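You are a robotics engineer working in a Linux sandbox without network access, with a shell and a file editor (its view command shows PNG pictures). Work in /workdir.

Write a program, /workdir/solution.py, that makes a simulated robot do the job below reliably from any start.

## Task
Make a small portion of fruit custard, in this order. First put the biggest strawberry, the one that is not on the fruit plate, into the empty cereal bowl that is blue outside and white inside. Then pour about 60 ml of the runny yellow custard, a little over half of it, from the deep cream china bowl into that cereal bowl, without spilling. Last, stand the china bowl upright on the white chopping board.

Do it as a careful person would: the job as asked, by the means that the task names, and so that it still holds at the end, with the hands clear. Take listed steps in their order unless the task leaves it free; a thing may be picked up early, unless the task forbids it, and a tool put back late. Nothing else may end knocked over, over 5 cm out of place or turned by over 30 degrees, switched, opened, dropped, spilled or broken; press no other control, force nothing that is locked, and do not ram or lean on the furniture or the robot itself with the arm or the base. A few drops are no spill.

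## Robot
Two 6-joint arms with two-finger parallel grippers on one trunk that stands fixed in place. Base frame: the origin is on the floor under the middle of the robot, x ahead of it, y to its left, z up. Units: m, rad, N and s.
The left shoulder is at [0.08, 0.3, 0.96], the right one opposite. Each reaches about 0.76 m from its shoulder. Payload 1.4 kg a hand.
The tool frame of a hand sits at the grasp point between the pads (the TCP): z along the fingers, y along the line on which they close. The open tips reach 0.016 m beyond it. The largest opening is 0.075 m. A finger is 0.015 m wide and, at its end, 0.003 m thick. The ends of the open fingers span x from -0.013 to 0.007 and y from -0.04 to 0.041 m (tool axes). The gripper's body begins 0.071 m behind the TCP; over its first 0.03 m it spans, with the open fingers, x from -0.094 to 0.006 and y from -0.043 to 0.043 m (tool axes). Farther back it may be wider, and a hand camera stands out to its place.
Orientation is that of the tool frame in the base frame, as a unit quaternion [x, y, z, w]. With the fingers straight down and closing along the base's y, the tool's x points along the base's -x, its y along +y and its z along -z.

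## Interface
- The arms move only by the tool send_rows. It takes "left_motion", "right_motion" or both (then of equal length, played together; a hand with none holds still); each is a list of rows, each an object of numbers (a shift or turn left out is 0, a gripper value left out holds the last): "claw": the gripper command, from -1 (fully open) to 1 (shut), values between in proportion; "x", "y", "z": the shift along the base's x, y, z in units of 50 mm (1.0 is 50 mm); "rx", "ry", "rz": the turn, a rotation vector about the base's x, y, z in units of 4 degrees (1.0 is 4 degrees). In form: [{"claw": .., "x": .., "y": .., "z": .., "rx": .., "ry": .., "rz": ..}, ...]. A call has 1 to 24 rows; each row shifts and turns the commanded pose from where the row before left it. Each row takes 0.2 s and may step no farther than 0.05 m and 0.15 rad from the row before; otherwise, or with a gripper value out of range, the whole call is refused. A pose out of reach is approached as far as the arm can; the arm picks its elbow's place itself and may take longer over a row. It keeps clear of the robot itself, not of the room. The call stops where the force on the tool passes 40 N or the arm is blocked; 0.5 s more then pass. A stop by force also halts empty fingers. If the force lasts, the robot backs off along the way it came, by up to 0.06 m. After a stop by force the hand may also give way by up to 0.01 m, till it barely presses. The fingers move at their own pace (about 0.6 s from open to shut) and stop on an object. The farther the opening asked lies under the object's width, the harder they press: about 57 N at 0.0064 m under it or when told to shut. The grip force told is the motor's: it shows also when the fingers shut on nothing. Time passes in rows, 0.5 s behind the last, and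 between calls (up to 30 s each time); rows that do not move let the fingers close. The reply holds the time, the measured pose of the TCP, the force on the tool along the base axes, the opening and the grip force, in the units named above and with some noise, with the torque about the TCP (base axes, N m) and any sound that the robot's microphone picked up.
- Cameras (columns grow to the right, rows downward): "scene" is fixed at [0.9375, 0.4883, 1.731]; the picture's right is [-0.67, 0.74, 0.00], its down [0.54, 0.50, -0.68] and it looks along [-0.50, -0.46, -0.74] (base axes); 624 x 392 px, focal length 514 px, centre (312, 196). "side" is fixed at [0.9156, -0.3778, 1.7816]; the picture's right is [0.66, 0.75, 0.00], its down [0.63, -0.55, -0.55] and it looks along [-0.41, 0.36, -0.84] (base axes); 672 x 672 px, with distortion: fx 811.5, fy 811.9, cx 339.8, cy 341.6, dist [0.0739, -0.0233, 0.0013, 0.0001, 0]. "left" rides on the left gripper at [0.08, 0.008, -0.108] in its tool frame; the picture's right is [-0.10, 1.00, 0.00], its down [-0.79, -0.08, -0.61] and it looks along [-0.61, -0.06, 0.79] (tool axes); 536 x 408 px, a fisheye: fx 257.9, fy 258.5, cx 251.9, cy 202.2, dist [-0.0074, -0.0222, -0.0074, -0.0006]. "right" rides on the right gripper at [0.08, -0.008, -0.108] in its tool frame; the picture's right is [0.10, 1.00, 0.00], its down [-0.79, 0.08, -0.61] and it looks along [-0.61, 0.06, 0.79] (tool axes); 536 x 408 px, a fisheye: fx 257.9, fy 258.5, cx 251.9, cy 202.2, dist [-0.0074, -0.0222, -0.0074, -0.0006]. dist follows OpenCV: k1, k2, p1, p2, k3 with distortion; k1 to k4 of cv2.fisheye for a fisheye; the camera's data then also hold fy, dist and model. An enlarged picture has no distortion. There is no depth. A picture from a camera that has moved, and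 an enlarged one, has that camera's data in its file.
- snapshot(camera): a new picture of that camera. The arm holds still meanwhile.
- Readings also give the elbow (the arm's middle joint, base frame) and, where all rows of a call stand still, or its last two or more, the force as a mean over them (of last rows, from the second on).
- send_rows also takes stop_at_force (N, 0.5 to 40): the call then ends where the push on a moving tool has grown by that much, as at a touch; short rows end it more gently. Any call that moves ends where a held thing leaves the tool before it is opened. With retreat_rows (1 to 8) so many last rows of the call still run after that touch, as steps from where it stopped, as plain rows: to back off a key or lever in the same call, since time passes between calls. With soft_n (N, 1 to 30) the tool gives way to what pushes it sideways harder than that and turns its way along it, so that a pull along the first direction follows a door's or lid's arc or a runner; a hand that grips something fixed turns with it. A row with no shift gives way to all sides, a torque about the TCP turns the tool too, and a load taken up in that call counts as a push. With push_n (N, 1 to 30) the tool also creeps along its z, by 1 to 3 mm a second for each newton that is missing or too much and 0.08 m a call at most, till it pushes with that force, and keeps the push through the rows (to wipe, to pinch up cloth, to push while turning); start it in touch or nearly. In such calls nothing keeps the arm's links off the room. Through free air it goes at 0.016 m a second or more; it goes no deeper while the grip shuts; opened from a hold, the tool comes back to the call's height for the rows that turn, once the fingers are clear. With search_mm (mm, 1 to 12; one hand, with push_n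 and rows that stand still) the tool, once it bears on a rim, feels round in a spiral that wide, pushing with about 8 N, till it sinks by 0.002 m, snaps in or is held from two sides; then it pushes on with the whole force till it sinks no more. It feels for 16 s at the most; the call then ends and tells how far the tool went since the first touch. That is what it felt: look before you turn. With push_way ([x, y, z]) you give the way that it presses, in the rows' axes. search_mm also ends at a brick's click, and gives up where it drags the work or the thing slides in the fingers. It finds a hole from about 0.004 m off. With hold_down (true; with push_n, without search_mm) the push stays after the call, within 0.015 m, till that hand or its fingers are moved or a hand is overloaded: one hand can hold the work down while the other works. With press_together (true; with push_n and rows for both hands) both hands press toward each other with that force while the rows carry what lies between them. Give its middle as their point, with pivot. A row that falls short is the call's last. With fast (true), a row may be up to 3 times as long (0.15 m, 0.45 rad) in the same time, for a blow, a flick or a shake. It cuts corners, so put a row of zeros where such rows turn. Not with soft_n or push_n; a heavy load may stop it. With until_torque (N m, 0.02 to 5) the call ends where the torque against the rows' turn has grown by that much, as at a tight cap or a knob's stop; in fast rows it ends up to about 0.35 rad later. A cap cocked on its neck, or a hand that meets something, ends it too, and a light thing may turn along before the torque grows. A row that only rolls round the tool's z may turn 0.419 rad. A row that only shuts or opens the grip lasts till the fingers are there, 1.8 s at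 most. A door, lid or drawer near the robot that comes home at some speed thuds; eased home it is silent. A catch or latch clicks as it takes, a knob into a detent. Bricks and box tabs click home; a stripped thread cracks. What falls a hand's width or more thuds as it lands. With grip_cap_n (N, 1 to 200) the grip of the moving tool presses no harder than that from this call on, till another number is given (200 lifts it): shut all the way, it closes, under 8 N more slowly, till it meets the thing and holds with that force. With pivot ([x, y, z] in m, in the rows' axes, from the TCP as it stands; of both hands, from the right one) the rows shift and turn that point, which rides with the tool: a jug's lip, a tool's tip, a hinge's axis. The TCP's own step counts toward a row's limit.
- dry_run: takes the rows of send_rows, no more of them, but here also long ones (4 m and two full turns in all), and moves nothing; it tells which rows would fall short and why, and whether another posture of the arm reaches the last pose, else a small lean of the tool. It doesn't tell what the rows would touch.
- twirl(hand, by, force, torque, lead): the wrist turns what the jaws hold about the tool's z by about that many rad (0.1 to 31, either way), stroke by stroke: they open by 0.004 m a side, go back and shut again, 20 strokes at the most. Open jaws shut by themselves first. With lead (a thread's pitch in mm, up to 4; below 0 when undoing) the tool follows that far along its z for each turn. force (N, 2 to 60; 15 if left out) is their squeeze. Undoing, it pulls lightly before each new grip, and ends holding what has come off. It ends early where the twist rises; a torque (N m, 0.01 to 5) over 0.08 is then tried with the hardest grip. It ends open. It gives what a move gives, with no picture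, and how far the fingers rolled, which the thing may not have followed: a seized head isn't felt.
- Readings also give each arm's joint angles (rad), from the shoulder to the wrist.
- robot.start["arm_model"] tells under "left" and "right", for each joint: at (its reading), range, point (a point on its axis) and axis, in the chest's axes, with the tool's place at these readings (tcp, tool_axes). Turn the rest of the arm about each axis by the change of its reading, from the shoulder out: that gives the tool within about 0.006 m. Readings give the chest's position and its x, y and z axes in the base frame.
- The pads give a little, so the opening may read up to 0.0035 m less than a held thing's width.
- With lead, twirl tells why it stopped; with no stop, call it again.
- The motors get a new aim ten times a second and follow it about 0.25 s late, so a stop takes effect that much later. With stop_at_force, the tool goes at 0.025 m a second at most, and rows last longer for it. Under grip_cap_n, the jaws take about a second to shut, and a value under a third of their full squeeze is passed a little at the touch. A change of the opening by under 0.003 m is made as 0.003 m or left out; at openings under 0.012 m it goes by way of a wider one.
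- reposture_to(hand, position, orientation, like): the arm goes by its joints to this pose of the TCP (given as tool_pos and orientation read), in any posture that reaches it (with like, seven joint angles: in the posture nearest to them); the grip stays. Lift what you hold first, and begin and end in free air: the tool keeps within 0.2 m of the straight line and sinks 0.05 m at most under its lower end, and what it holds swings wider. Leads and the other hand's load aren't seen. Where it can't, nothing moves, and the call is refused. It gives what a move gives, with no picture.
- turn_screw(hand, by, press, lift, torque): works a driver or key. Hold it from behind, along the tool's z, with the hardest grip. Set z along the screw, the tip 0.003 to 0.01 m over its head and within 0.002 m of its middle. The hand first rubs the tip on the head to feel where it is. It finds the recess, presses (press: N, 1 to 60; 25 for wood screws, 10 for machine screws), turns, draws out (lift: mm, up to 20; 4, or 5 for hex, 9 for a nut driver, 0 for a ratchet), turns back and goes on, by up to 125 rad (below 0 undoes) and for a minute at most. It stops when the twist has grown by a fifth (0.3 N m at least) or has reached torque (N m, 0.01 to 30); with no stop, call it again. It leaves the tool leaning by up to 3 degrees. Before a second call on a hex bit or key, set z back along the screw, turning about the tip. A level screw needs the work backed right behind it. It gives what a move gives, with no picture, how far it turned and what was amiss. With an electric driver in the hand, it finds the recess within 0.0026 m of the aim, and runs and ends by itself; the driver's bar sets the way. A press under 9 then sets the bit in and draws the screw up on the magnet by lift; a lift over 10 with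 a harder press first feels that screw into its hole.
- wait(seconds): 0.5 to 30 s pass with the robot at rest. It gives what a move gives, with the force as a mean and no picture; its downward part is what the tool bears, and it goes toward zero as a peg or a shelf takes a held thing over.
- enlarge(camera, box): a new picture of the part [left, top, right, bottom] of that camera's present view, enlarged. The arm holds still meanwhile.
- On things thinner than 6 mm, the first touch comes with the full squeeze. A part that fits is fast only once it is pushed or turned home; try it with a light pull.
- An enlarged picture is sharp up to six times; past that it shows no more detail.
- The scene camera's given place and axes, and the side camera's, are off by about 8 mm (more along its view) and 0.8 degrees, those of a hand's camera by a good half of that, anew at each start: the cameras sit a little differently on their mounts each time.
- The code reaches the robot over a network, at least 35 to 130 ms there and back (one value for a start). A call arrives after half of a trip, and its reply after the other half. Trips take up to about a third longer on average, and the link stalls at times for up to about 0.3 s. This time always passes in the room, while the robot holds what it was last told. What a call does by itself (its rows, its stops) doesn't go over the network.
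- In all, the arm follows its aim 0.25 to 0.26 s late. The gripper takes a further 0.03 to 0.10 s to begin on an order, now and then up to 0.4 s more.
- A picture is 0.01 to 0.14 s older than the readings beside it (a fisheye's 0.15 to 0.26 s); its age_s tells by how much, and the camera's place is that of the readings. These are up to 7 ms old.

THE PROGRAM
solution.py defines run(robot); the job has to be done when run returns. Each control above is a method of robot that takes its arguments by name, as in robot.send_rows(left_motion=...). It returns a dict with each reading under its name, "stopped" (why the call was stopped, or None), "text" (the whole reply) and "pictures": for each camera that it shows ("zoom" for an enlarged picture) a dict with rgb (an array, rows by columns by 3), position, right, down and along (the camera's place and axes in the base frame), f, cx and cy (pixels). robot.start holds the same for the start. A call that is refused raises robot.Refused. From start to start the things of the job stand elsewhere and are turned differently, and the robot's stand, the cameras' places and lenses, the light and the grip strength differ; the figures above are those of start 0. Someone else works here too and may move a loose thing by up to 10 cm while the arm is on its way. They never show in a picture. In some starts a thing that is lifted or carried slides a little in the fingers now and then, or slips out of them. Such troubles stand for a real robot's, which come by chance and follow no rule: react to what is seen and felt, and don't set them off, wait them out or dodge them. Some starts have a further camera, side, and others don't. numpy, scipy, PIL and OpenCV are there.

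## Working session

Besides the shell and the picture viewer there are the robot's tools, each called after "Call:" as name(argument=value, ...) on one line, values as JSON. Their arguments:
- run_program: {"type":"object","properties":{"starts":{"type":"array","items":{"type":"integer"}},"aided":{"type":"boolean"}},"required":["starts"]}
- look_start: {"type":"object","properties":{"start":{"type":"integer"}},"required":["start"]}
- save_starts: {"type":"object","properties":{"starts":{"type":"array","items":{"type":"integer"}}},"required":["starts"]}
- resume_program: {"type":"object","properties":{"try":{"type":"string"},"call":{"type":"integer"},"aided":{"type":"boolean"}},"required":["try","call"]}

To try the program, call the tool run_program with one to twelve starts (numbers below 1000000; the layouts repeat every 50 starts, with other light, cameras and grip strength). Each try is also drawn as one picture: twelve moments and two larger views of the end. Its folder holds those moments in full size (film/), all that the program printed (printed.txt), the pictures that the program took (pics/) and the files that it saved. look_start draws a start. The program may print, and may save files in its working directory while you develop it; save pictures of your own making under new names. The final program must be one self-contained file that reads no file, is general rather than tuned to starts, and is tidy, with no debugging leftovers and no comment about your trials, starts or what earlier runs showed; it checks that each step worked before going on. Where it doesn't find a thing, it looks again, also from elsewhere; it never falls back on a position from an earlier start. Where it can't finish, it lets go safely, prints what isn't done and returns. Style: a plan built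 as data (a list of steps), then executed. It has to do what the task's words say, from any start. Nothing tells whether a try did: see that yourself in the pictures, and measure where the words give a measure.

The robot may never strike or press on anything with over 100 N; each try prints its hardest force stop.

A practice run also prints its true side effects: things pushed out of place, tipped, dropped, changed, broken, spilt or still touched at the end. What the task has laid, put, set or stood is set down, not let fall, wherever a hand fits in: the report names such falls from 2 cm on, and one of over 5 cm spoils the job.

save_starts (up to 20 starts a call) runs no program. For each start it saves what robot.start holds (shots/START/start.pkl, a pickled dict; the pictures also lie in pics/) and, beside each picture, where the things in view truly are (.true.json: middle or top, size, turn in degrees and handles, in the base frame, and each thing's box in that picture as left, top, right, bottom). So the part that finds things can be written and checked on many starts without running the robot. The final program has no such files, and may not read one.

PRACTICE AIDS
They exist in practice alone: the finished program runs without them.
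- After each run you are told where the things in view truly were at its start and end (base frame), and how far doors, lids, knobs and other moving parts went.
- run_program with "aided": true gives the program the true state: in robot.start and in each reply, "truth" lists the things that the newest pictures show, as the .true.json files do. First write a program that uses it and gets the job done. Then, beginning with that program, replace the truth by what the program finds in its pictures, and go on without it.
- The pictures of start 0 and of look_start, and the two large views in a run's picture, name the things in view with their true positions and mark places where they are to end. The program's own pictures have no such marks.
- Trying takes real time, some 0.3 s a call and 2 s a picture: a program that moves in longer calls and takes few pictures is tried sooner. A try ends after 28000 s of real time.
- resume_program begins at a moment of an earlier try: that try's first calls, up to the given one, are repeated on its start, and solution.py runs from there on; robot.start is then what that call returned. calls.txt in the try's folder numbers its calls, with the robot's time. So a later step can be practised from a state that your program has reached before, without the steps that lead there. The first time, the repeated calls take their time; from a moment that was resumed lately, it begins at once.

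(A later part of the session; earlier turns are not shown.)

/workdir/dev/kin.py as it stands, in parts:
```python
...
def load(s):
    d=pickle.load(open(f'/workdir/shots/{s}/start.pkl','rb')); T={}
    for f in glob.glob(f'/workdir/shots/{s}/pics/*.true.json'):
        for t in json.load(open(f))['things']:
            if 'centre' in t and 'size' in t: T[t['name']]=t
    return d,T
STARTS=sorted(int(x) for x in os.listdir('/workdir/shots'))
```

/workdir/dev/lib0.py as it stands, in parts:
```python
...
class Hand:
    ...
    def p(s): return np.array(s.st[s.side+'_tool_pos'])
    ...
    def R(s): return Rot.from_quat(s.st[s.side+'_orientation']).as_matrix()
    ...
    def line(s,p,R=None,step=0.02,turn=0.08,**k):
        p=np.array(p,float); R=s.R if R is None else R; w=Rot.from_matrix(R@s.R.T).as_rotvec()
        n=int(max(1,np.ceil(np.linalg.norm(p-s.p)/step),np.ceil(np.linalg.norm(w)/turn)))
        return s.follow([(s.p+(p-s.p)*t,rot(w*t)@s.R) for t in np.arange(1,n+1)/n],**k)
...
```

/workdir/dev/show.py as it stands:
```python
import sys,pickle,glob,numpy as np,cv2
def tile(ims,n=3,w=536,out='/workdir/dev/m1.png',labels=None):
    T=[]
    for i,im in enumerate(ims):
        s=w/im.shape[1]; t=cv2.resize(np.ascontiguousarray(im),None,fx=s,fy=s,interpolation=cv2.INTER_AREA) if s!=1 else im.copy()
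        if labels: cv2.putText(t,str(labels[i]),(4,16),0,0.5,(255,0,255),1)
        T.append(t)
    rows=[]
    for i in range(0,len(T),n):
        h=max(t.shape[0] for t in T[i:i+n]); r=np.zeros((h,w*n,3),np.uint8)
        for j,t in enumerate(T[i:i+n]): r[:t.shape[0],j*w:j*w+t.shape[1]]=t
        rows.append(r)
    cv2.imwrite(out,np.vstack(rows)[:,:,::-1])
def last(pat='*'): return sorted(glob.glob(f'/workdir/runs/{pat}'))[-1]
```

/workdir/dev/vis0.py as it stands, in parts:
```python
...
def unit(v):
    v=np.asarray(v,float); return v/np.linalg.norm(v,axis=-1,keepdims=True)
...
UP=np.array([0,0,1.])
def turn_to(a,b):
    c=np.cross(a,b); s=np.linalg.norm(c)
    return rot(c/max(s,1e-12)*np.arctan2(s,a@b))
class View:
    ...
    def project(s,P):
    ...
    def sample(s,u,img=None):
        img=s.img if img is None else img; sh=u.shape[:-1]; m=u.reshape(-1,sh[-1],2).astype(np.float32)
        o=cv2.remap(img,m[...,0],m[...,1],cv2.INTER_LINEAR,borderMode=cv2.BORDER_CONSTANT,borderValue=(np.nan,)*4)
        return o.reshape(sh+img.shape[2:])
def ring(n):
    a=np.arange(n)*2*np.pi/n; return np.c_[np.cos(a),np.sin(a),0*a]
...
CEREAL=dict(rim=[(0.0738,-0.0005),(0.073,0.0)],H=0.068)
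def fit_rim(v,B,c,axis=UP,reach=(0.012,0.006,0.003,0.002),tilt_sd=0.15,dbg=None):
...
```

View /workdir/dev/m1.png

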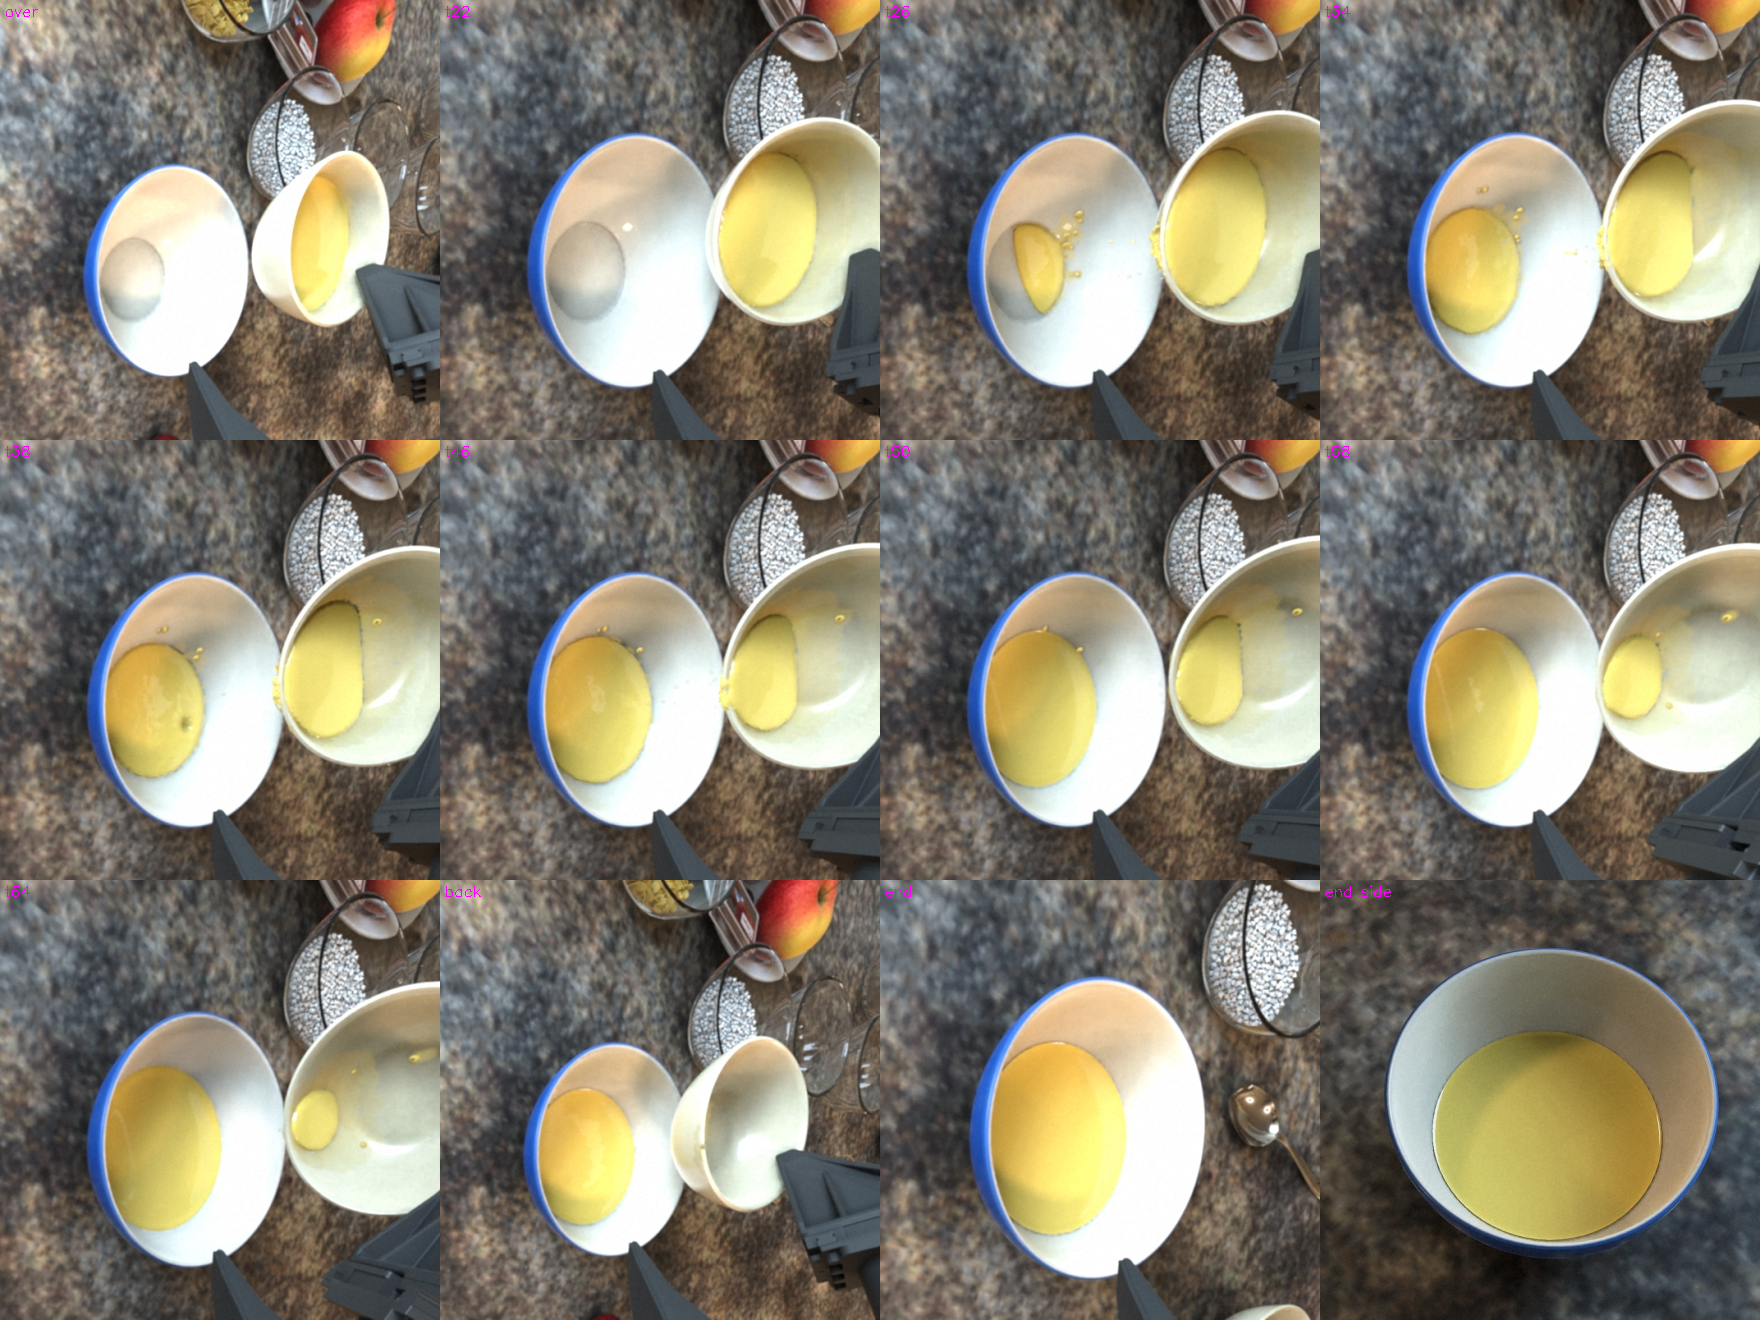

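```bash
cd /workdir/dev; cat > t2.py <<'E'
from vis0 import *; from show import *
o=pickle.load(open('../runs/007_start0/zooms.pkl','rb'))
def rays(v,u):
    d=np.c_[(u-v.c)/v.f,np.ones(len(u))]@v.R.T; return unit(d)
def yellow(v):
    I=v.img; return (np.minimum(I[...,0],I[...,1])-I[...,2])/(I[...,:2].mean(-1)+10)
def outline(v,c,ax,Rin,H,thr=0.3):
    Y=yellow(v); A=turn_to(UP,ax); m=np.zeros(Y.shape,np.uint8); cv2.fillPoly(m,[np.round(v.project(c+ring(90)*Rin@A.T)).astype(np.int32)],1)
    b=((Y>thr)&(m>0)).astype(np.uint8); b=cv2.morphologyEx(b,cv2.MORPH_OPEN,np.ones((7,7)))
    cs=cv2.findContours(b,cv2.RETR_EXTERNAL,cv2.CHAIN_APPROX_NONE)[0]
    if not cs: return None
    C=max(cs,key=cv2.contourArea)[:,0].astype(float); dt=cv2.distanceTransform(m,cv2.DIST_L2,3)
    N=np.roll(C,-6,0)-np.roll(C,6,0); N=unit(np.c_[N[:,1],-N[:,0]]); N*=np.sign(((C-C.mean(0))*N).sum())
    s=np.arange(-6,6.01,0.25); P=v.sample(C[:,None]+s[None,:,None]*N[:,None],Y); G=np.nan_to_num(P[:,:-8]-P[:,8:]); Q=C+s[4:-4][G.argmax(1)][:,None]*N
    return Q[dt[C[:,1].astype(int),C[:,0].astype(int)]>5]
if __name__=='__main__':
  for x in o:
    if x['tag'] in ('pre','at','shut','lift','over','t15','t22','t26'): continue
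    txt=x['tag']
    for cam in ('left','scene','side'):
        if cam=='side' and x['tag']!='end': continue
        v=View(x[cam]); c,ax,q=fit_rim(v,CEREAL,[.646,-.075,.968],reach=(0.025,0.012,0.006,0.003,0.002))
        Q=outline(v,c,ax,0.071,0.068); A=turn_to(UP,ax); d=rays(v,Q)@A; e=(v.pos-c)@A
        def res(p): return (np.linalg.norm(e[:2]+d[:,:2]*((p[1]-e[2])/d[:,2:]),axis=1)-p[0])*1000
        s=least_squares(res,[0.045,-0.04],loss='cauchy',f_scale=0.3,x_scale=0.001)
        txt+=f' | {cam} q{q:.2f} c{((c-[.646,-.075,.968])*1000).round(0)} {np.degrees(ax[:2]).round(1)} r {s.x[0]*1000:.1f} z {s.x[1]*1000:.1f} e{np.median(np.abs(s.fun)):.2f}'
    print(txt)
E
python3 t2.py
```

```text
t30 | left q0.89 c[ 2. -5. 19.] [-1.4  4.5] r 37.2 z -55.9 e0.44 | scene q0.83 c[-4.  1.  7.] [ 0.5 -0.5] r 37.2 z -55.9 e0.36
t34 | left q0.90 c[ 2. -5. 19.] [-1.4  4.5] r 42.8 z -52.5 e0.40 | scene q0.83 c[-4.  1.  7.] [ 0.6 -0.5] r 42.8 z -51.8 e0.34
t38 | left q0.89 c[ 2. -5. 19.] [-1.5  4.4] r 45.4 z -50.4 e0.17 | scene q0.84 c[-5.  1.  7.] [ 0.6 -0.6] r 45.3 z -49.8 e0.24
t42 | left q0.92 c[ 2. -5. 19.] [-1.5  4.5] r 47.8 z -48.5 e0.15 | scene q0.86 c[-4.  1.  7.] [ 0.6 -0.6] r 47.7 z -47.9 e0.19
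t46 | left q0.91 c[ 2. -5. 19.] [-1.5  4.5] r 49.3 z -46.8 e0.19 | scene q0.85 c[-4.  1.  7.] [ 0.6 -0.5] r 49.1 z -46.4 e0.22
t50 | left q0.97 c[ 2. -5. 19.] [-1.6  4.6] r 51.8 z -44.8 e0.15 | scene q0.87 c[-4.  1.  7.] [ 0.5 -0.5] r 51.5 z -44.0 e0.12
t54 | left q0.90 c[ 2. -5. 19.] [-1.5  4.6] r 52.3 z -44.2 e0.14 | scene q0.85 c[-5.  1.  7.] [ 0.6 -0.5] r 52.1 z -43.2 e0.13
t58 | left q0.89 c[ 3. -5. 19.] [-1.5  4.6] r 52.9 z -43.7 e0.16 | scene q0.84 c[-4.  1.  7.] [ 0.6 -0.6] r 52.6 z -42.6 e0.11
t64 | left q0.92 c[ 3. -5. 19.] [-1.5  4.6] r 54.4 z -42.3 e0.12 | scene q0.86 c[-4.  1.  7.] [ 0.6 -0.5] r 54.3 z -41.3 e0.13
back | left q0.82 c[ 2. -5. 19.] [-1.5  4.8] r 53.4 z -43.3 e0.22 | scene q0.81 c[-4.  1.  7.] [ 0.5 -0.4] r 53.2 z -42.2 e0.18
end | left q0.94 c[ 3. -5. 19.] [-1.6  4.7] r 53.7 z -43.6 e0.14 | scene q1.00 c[-4.  1.  7.] [ 0.4 -0.5] r 53.2 z -42.0 e0.22 | side q1.00 c[1. 5. 4.] [ 0.1 -0.5] r 53.7 z -43.9 e0.10
```

```bash
cd /workdir/dev; cat > t3.py <<'E'
from t2 import *
import matplotlib
E
python3 -c "import matplotlib" ; cat > t3.py <<'E'
from t2 import *
D={x['tag']:x for x in o}
# floor ring of the empty cereal bowl
z4=pickle.load(open('../runs/004_start0/zooms.pkl','rb'))
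v=View(z4['cereal_side']['pictures']['zoom']); c,ax,q=fit_rim(v,CEREAL,[.646,-.075,.968],reach=(0.025,0.012,0.006,0.003,0.002)); A=turn_to(UP,ax)
g=cv2.GaussianBlur(v.img[...,1],(0,0),1.0)-cv2.GaussianBlur(v.img[...,1],(0,0),5)
S=sorted((v.sample(v.project(c+(ring(200)*r+UP*z)@A.T)[None],g).mean(),r,z) for r in np.arange(.028,.038,.0002) for z in np.arange(-.066,-.052,.0002)); print('floor ring',np.round(S[:3],4))
# china at rest
for name,d in (('side',z4['china_side']['pictures']['zoom']),('hand',pickle.load(open('../runs/006_start0/zooms.pkl','rb'))[3])):
    v=View(d); c,ax,q=fit_rim(v,CHINA,[.555,-.327,.951],reach=(0.025,0.012,0.006,0.003,0.002)); c,ax,q=fit_rim(v,CHINA,c,ax,reach=(0.001,0.001))
    Q=outline(v,c,ax,0.051,0.051,0.5); A=turn_to(UP,ax); d=rays(v,Q)@A; e=(v.pos-c)@A
    s=least_squares(lambda p:(np.linalg.norm(e[:2]+d[:,:2]*((p[1]-e[2])/d[:,2:]),axis=1)-p[0])*1000,[0.045,-0.02],loss='cauchy',f_scale=0.3,x_scale=0.001)
    print(name,q,s.x*1000,np.median(np.abs(s.fun)))
# china tilted
OZ=np.array([0,5,10,15,20,25,30,35,40,45,50.]); OR=np.array([55,54.3,53.2,52,50.3,48.3,46,43.2,39.6,34.5,28])
img=np.full((620,720,3),255,np.uint8); px=lambda r,z:(int(r*12+20),int(-z*11+30))
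for i in range(10): cv2.line(img,px(OR[i],-OZ[i]),px(OR[i+1],-OZ[i+1]),(0,0,0))
for a in range(0,56,5): cv2.line(img,px(a,0),px(a,-52),(220,220,220)); cv2.line(img,px(0,-a),px(56,-a),(220,220,220))
ims=[]
for k,t in enumerate(('t30','t34','t38','t42','t46','t50','t58')):
    x=D[t]; V=[]
    for cam in ('left','scene'):
        v=View(x[cam]); cc,up,_=fit_rim(v,CEREAL,[.646,-.075,.968],reach=(0.025,0.012,0.006,0.003,0.002)); T=turn_to(up,UP)
        v.R=T@v.R; v.pos=np.array([.646,-.075,.968])+T@(v.pos-cc)
        tr=x['truth'][1]; ti=np.radians(tr['tilt']); w=np.radians(130); ax=np.array([np.sin(ti)*np.cos(w),np.sin(ti)*np.sin(w),np.cos(ti)])
        c,ax,q=fit_rim(v,CHINA,np.array(tr['centre'])+0.0255*ax,ax,reach=(0.01,0.005,0.003,0.002,0.001),tilt_sd=0.02); V.append((v,c,ax,outline(v,c,ax,0.050,0.051,0.3)))
        print(t,cam,q,c.round(4),np.degrees(np.arccos(ax[2])).round(1),np.degrees(np.arctan2(ax[1],ax[0])).round(0))
    v,c,ax,Q=V[1]; d=rays(v,Q); A=turn_to(UP,ax)
    def pts(h): 
        P=(v.pos+d*((h-v.pos[2])/d[:,2:])-c)@A*1000; return np.hypot(P[:,0],P[:,1]),P[:,2]
    def res(h):
        r,z=pts(h[0]); return np.where(z>-32,r-np.interp(-z,OZ,OR)+3.3,0)
    h=least_squares(res,[c[2]-0.053*np.hypot(*ax[:2])],loss='cauchy',f_scale=0.3,x_scale=0.001).x[0]
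    print('   level over lip',1000*(h-c[2]+0.0535*np.hypot(*ax[:2])))
    for r,z in zip(*pts(h)): cv2.circle(img,px(r,z),1,tuple(int(a) for a in np.random.default_rng(k).integers(0,220,3)),-1)
cv2.imwrite('m1.png',img)
E
python3 t3.py
```

```text
floor ring [[-3.9296  0.0348 -0.0612]
 [-3.9279  0.0348 -0.0614]
 [-3.8746  0.0348 -0.061 ]]
side 0.9833333333333333 [ 45.23428011 -21.34480643] 10.178079726799954
hand 1.0 [ 45.04575148 -21.33836241] 9.717446091734791
t30 left 0.5333333333333333 [ 0.691  -0.1234  1.041 ] 32.1 130.0
t30 scene 0.7666666666666667 [ 0.6914 -0.1228  1.0452] 32.1 128.0
   level over lip 1.088850710365137
t34 left 0.5833333333333334 [ 0.6901 -0.1205  1.0433] 36.2 132.0
t34 scene 0.7583333333333333 [ 0.6901 -0.1204  1.0468] 36.6 128.0
   level over lip 0.6866849624973526
t38 left 0.5333333333333333 [ 0.6873 -0.1207  1.0425] 39.4 131.0
t38 scene 0.7583333333333333 [ 0.6874 -0.1207  1.0456] 40.6 128.0
   level over lip 1.1093436699798898
t42 left 0.5333333333333333 [ 0.6868 -0.1179  1.0489] 43.2 132.0
t42 scene 0.5833333333333334 [ 0.6743 -0.1504  1.0205] 40.9 127.0
   level over lip -985.4061269458402
t46 left 0.525 [ 0.6842 -0.1182  1.0493] 47.7 131.0
t46 scene 0.575 [ 0.6692 -0.1551  1.0162] 45.1 127.0
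   level over lip -978.3510506702646
t50 left 0.5583333333333333 [ 0.6832 -0.1154  1.0563] 50.3 133.0
t50 scene 0.5083333333333333 [ 0.6651 -0.1588  1.0162] 48.8 127.0
   level over lip -975.8778621131388
t58 left 0.48333333333333334 [ 0.6796 -0.1126  1.0495] 60.7 130.0
t58 scene 0.5083333333333333 [ 0.6528 -0.1724  0.9918] 56.9 125.0
   level over lip -946.9536988214923Traceback (most recent call last):
  File "<string>", line 1, in <module>
    import matplotlib
ModuleNotFoundError: No module named 'matplotlib'
```

View /workdir/dev/m1.png

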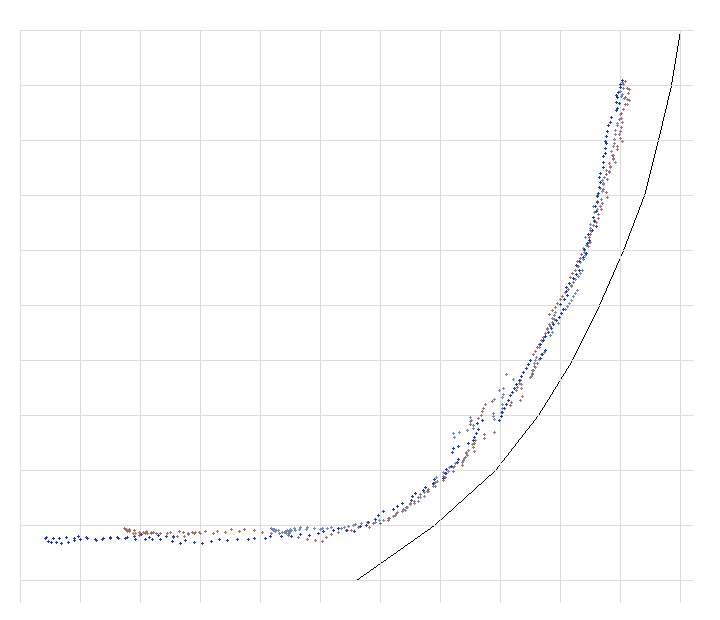

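```bash
cd /workdir/dev; cat > t4.py <<'E'
from t2 import *
D={x['tag']:x for x in o}
z4=pickle.load(open('../runs/004_start0/zooms.pkl','rb')); ims=[]
for name,d in (('side',z4['china_side']['pictures']['zoom']),('hand',pickle.load(open('../runs/006_start0/zooms.pkl','rb'))[3]),('lift',D['lift']['side'])):
    v=View(d); c,ax,q=fit_rim(v,CHINA,[.555,-.327,.951],reach=(0.015,0.012,0.006,0.003,0.002)); c,ax,q=fit_rim(v,CHINA,c,ax,reach=(0.001,0.001))
    A=turn_to(UP,ax); Y=yellow(v); E=ring(200); S=[]
    for r in np.arange(.043,.050,.0001):
        for z in np.arange(-.028,-.016,.0001):
            S.append(((v.sample(v.project(c+(E*(r-.0004)+UP*z)@A.T)[None],Y)-v.sample(v.project(c+(E*(r+.0004)+UP*z)@A.T)[None],Y)).mean(),r,z))
    _,r,z=max(S); print(name,q,r,z)
    im=v.rgb.copy()
    for u in np.r_[v.project(c+(E*r+UP*z)@A.T),v.project(c+(E*0.0548-UP*0.0013)@A.T),v.project(c+(E*0.0515-UP*0.001)@A.T)]: im[int(round(u[1])),int(round(u[0]))]=(255,0,0)
    ims.append(im)
tile(ims[:2],n=2,w=800)
E
python3 t4.py
```

```text
side 0.9833333333333333 0.04520000000000006 -0.02150000000000004
hand 1.0 0.04520000000000006 -0.02130000000000004
lift 0.8166666666666667 0.04510000000000006 -0.02660000000000001
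```

View /workdir/dev/m1.png

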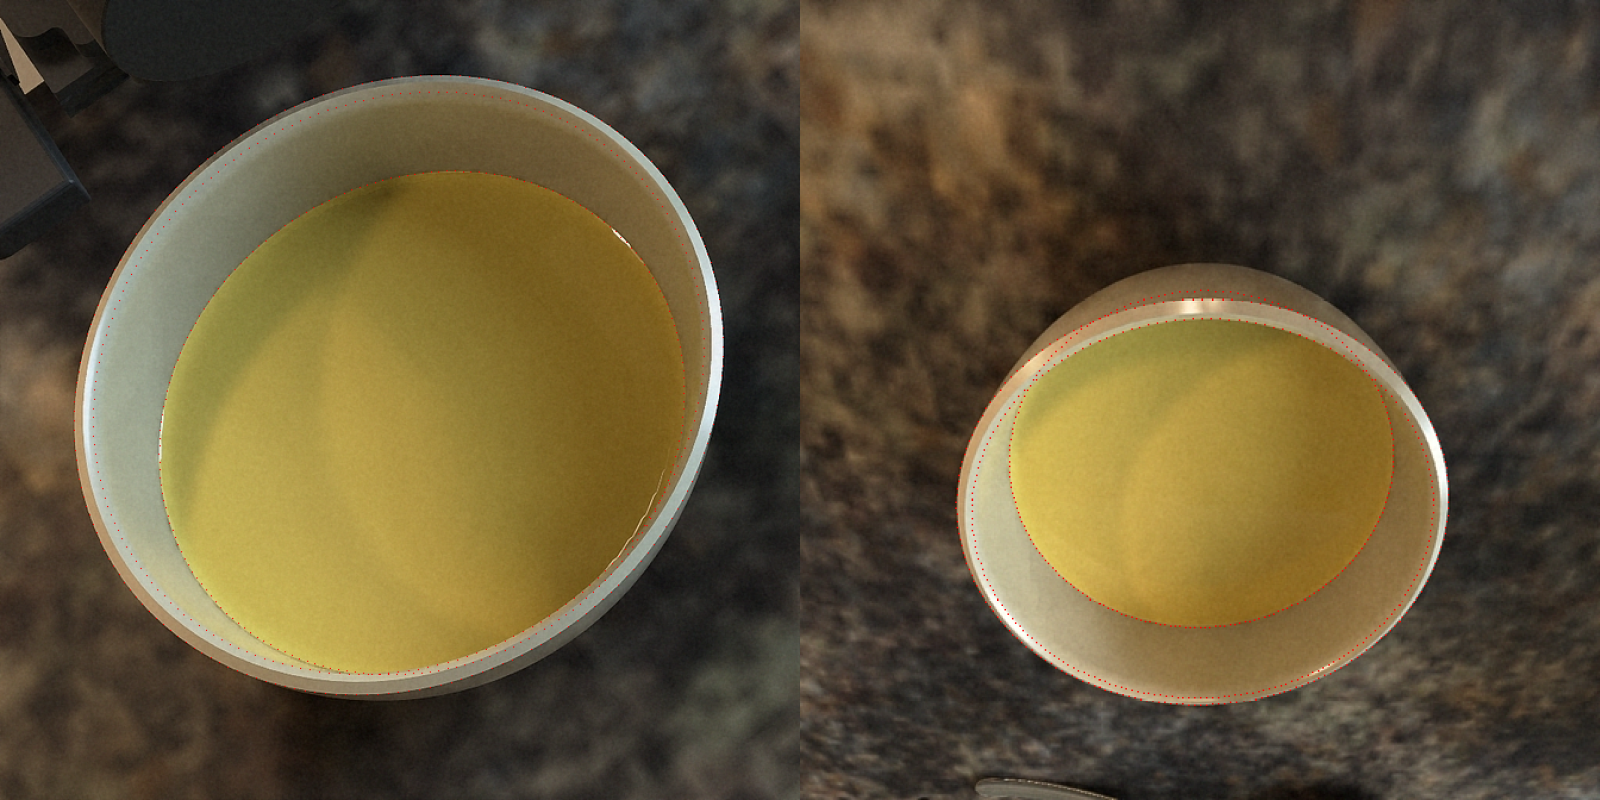

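```bash
cd /workdir
cd dev; python3 -c "
from kin import *; from show import *
ims=[];lab=[]
for s in STARTS[:12]:
    d,T=load(s)
    for h in ('right','left'):
        im=(255*(d['pictures'][h]['rgb']/255.)**0.6).astype(np.uint8)[150:330,90:430].copy(); im=cv2.resize(im,None,fx=1,fy=1); im[30,::2]=(255,0,0); im[::2,90]=(255,0,0);im[::2,230]=(255,0,0); ims.append(im); lab.append(f'{s}{h}')
tile(ims,n=4,w=340,labels=lab)"
```

```text
(no output)
```

View /workdir/dev/m1.png

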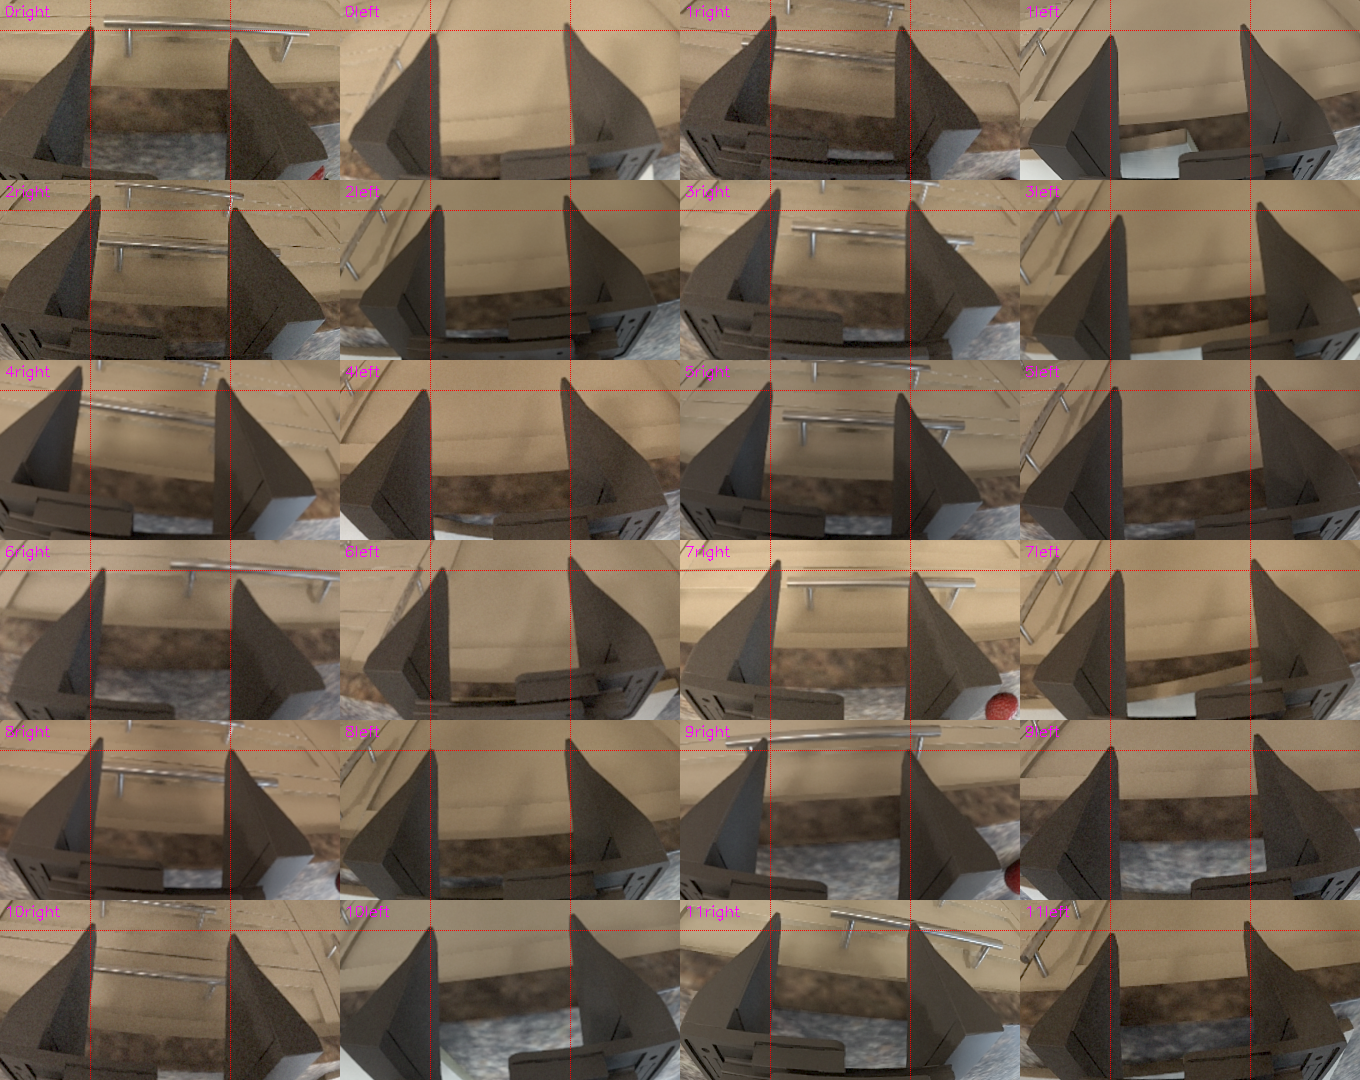

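```bash
cd /workdir/dev; cat > t5.py <<'E'
from kin import load,STARTS; from vis0 import *; from show import *
def rays(v,u):
    a=(u-v.c)/v.f; td=np.linalg.norm(a,axis=-1,keepdims=True); t=td.copy(); k=v.k
    for _ in range(10): t2=t*t; t=td/(1+t2*(k[0]+t2*(k[1]+t2*(k[2]+t2*k[3]))))
    return np.concatenate([a/td*np.sin(t),np.cos(t)],-1)@v.R.T
ims=[]
for h in ('right','left'):
  tips={0:[],1:[]}; crops={0:[],1:[]}
  for s in STARTS:
    d,T=load(s); v=View(d['pictures'][h]); p=np.array(d[h+'_tool_pos']); R=Rot.from_quat(d[h+'_orientation']).as_matrix()
    v.pos=R.T@(v.pos-p); v.R=R.T@v.R; L=np.log(v.img.mean(-1)+5)
    for f,sg in enumerate((-1,1)):
        u0=v.project([0.005,sg*0.039,0.008]); 
        g=np.stack(np.meshgrid(np.arange(-25,25.1,0.5),np.arange(-25,25.1,0.5)),-1)+u0
        sc=0
        tl=-0.1 if h=='right' else 0.1
        for (a,b,n) in [((0,0),(0,0.01),(0,-1))]*4+[((-sg*3,4),(-sg*3+tl*30,34),(-sg,0)),((sg*2,1),(sg*20+tl*26,26),(sg*0.8,-0.6))]:
            for t in np.linspace(0,1,8 if b[1]>1 else 1):
                q=np.array(a)*(1-t)+np.array(b)*t; n=np.array(n,float)
                sc=sc+np.clip(v.sample(g+q+2*n,L)-v.sample(g+q-2*n,L),-1,0.5)
        i=np.unravel_index(sc.argmax(),sc.shape); u=g[i]; tips[f].append(u)
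        crops[f].append(v.sample(np.stack(np.meshgrid(np.arange(-50,50,0.25),np.arange(-15,65,0.25)),-1)+u,L))
  for f,sg in enumerate((-1,1)):
    t=np.array(tips[f]); m=t.mean(0); r=rays(v,m); P=v.pos+r*(sg*0.039-v.pos[1])/r[1]
    print(h,f,m,t.std(0),P.round(4)); M=np.mean(crops[f],0); M=((M-M.min())/(M.max()-M.min())*255).astype(np.uint8); M=np.dstack([M]*3)
    for P3,col in (([0.007,sg*.0405,0.006],(255,0,0)),([0.007,sg*.0375,0.006],(255,0,0)),([-0.006,sg*.0375,0.008],(0,255,0)),([0.007,sg*.046,-0.01],(255,0,0)),([0.007,sg*.051,-0.025],(255,0,0)),([-0.025,sg*.0378,-0.015],(0,255,0)),([-0.04,sg*.038,-0.032],(0,255,0))):
        cv2.circle(M,tuple(np.round((v.project(P3)-m+[50,15])*4).astype(int)),3,col,-1)
    ims.append(M)
  sep=np.array(tips[1])-np.array(tips[0]); print(sep.mean(0),sep.std(0))
tile(ims,n=4,w=400)
E
python3 t5.py
```

```text
right 0 [182.60112996 165.63729407] [6.43214568 5.59619686] [ 0.0081 -0.039   0.0122]
right 1 [318.221927   177.03464498] [5.77188491 5.31152617] [0.0044 0.039  0.0186]
[135.62079704  11.39735091] [4.42853594 1.1059702 ]
left 0 [182.40578271 177.71845096] [4.42165054 4.42216506] [ 0.0075 -0.039   0.0136]
left 1 [318.9762175  166.34213689] [5.51220075 4.67809381] [0.0055 0.039  0.0168]
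[136.57043479 -11.37631407] [5.34215221 1.07540842]
```

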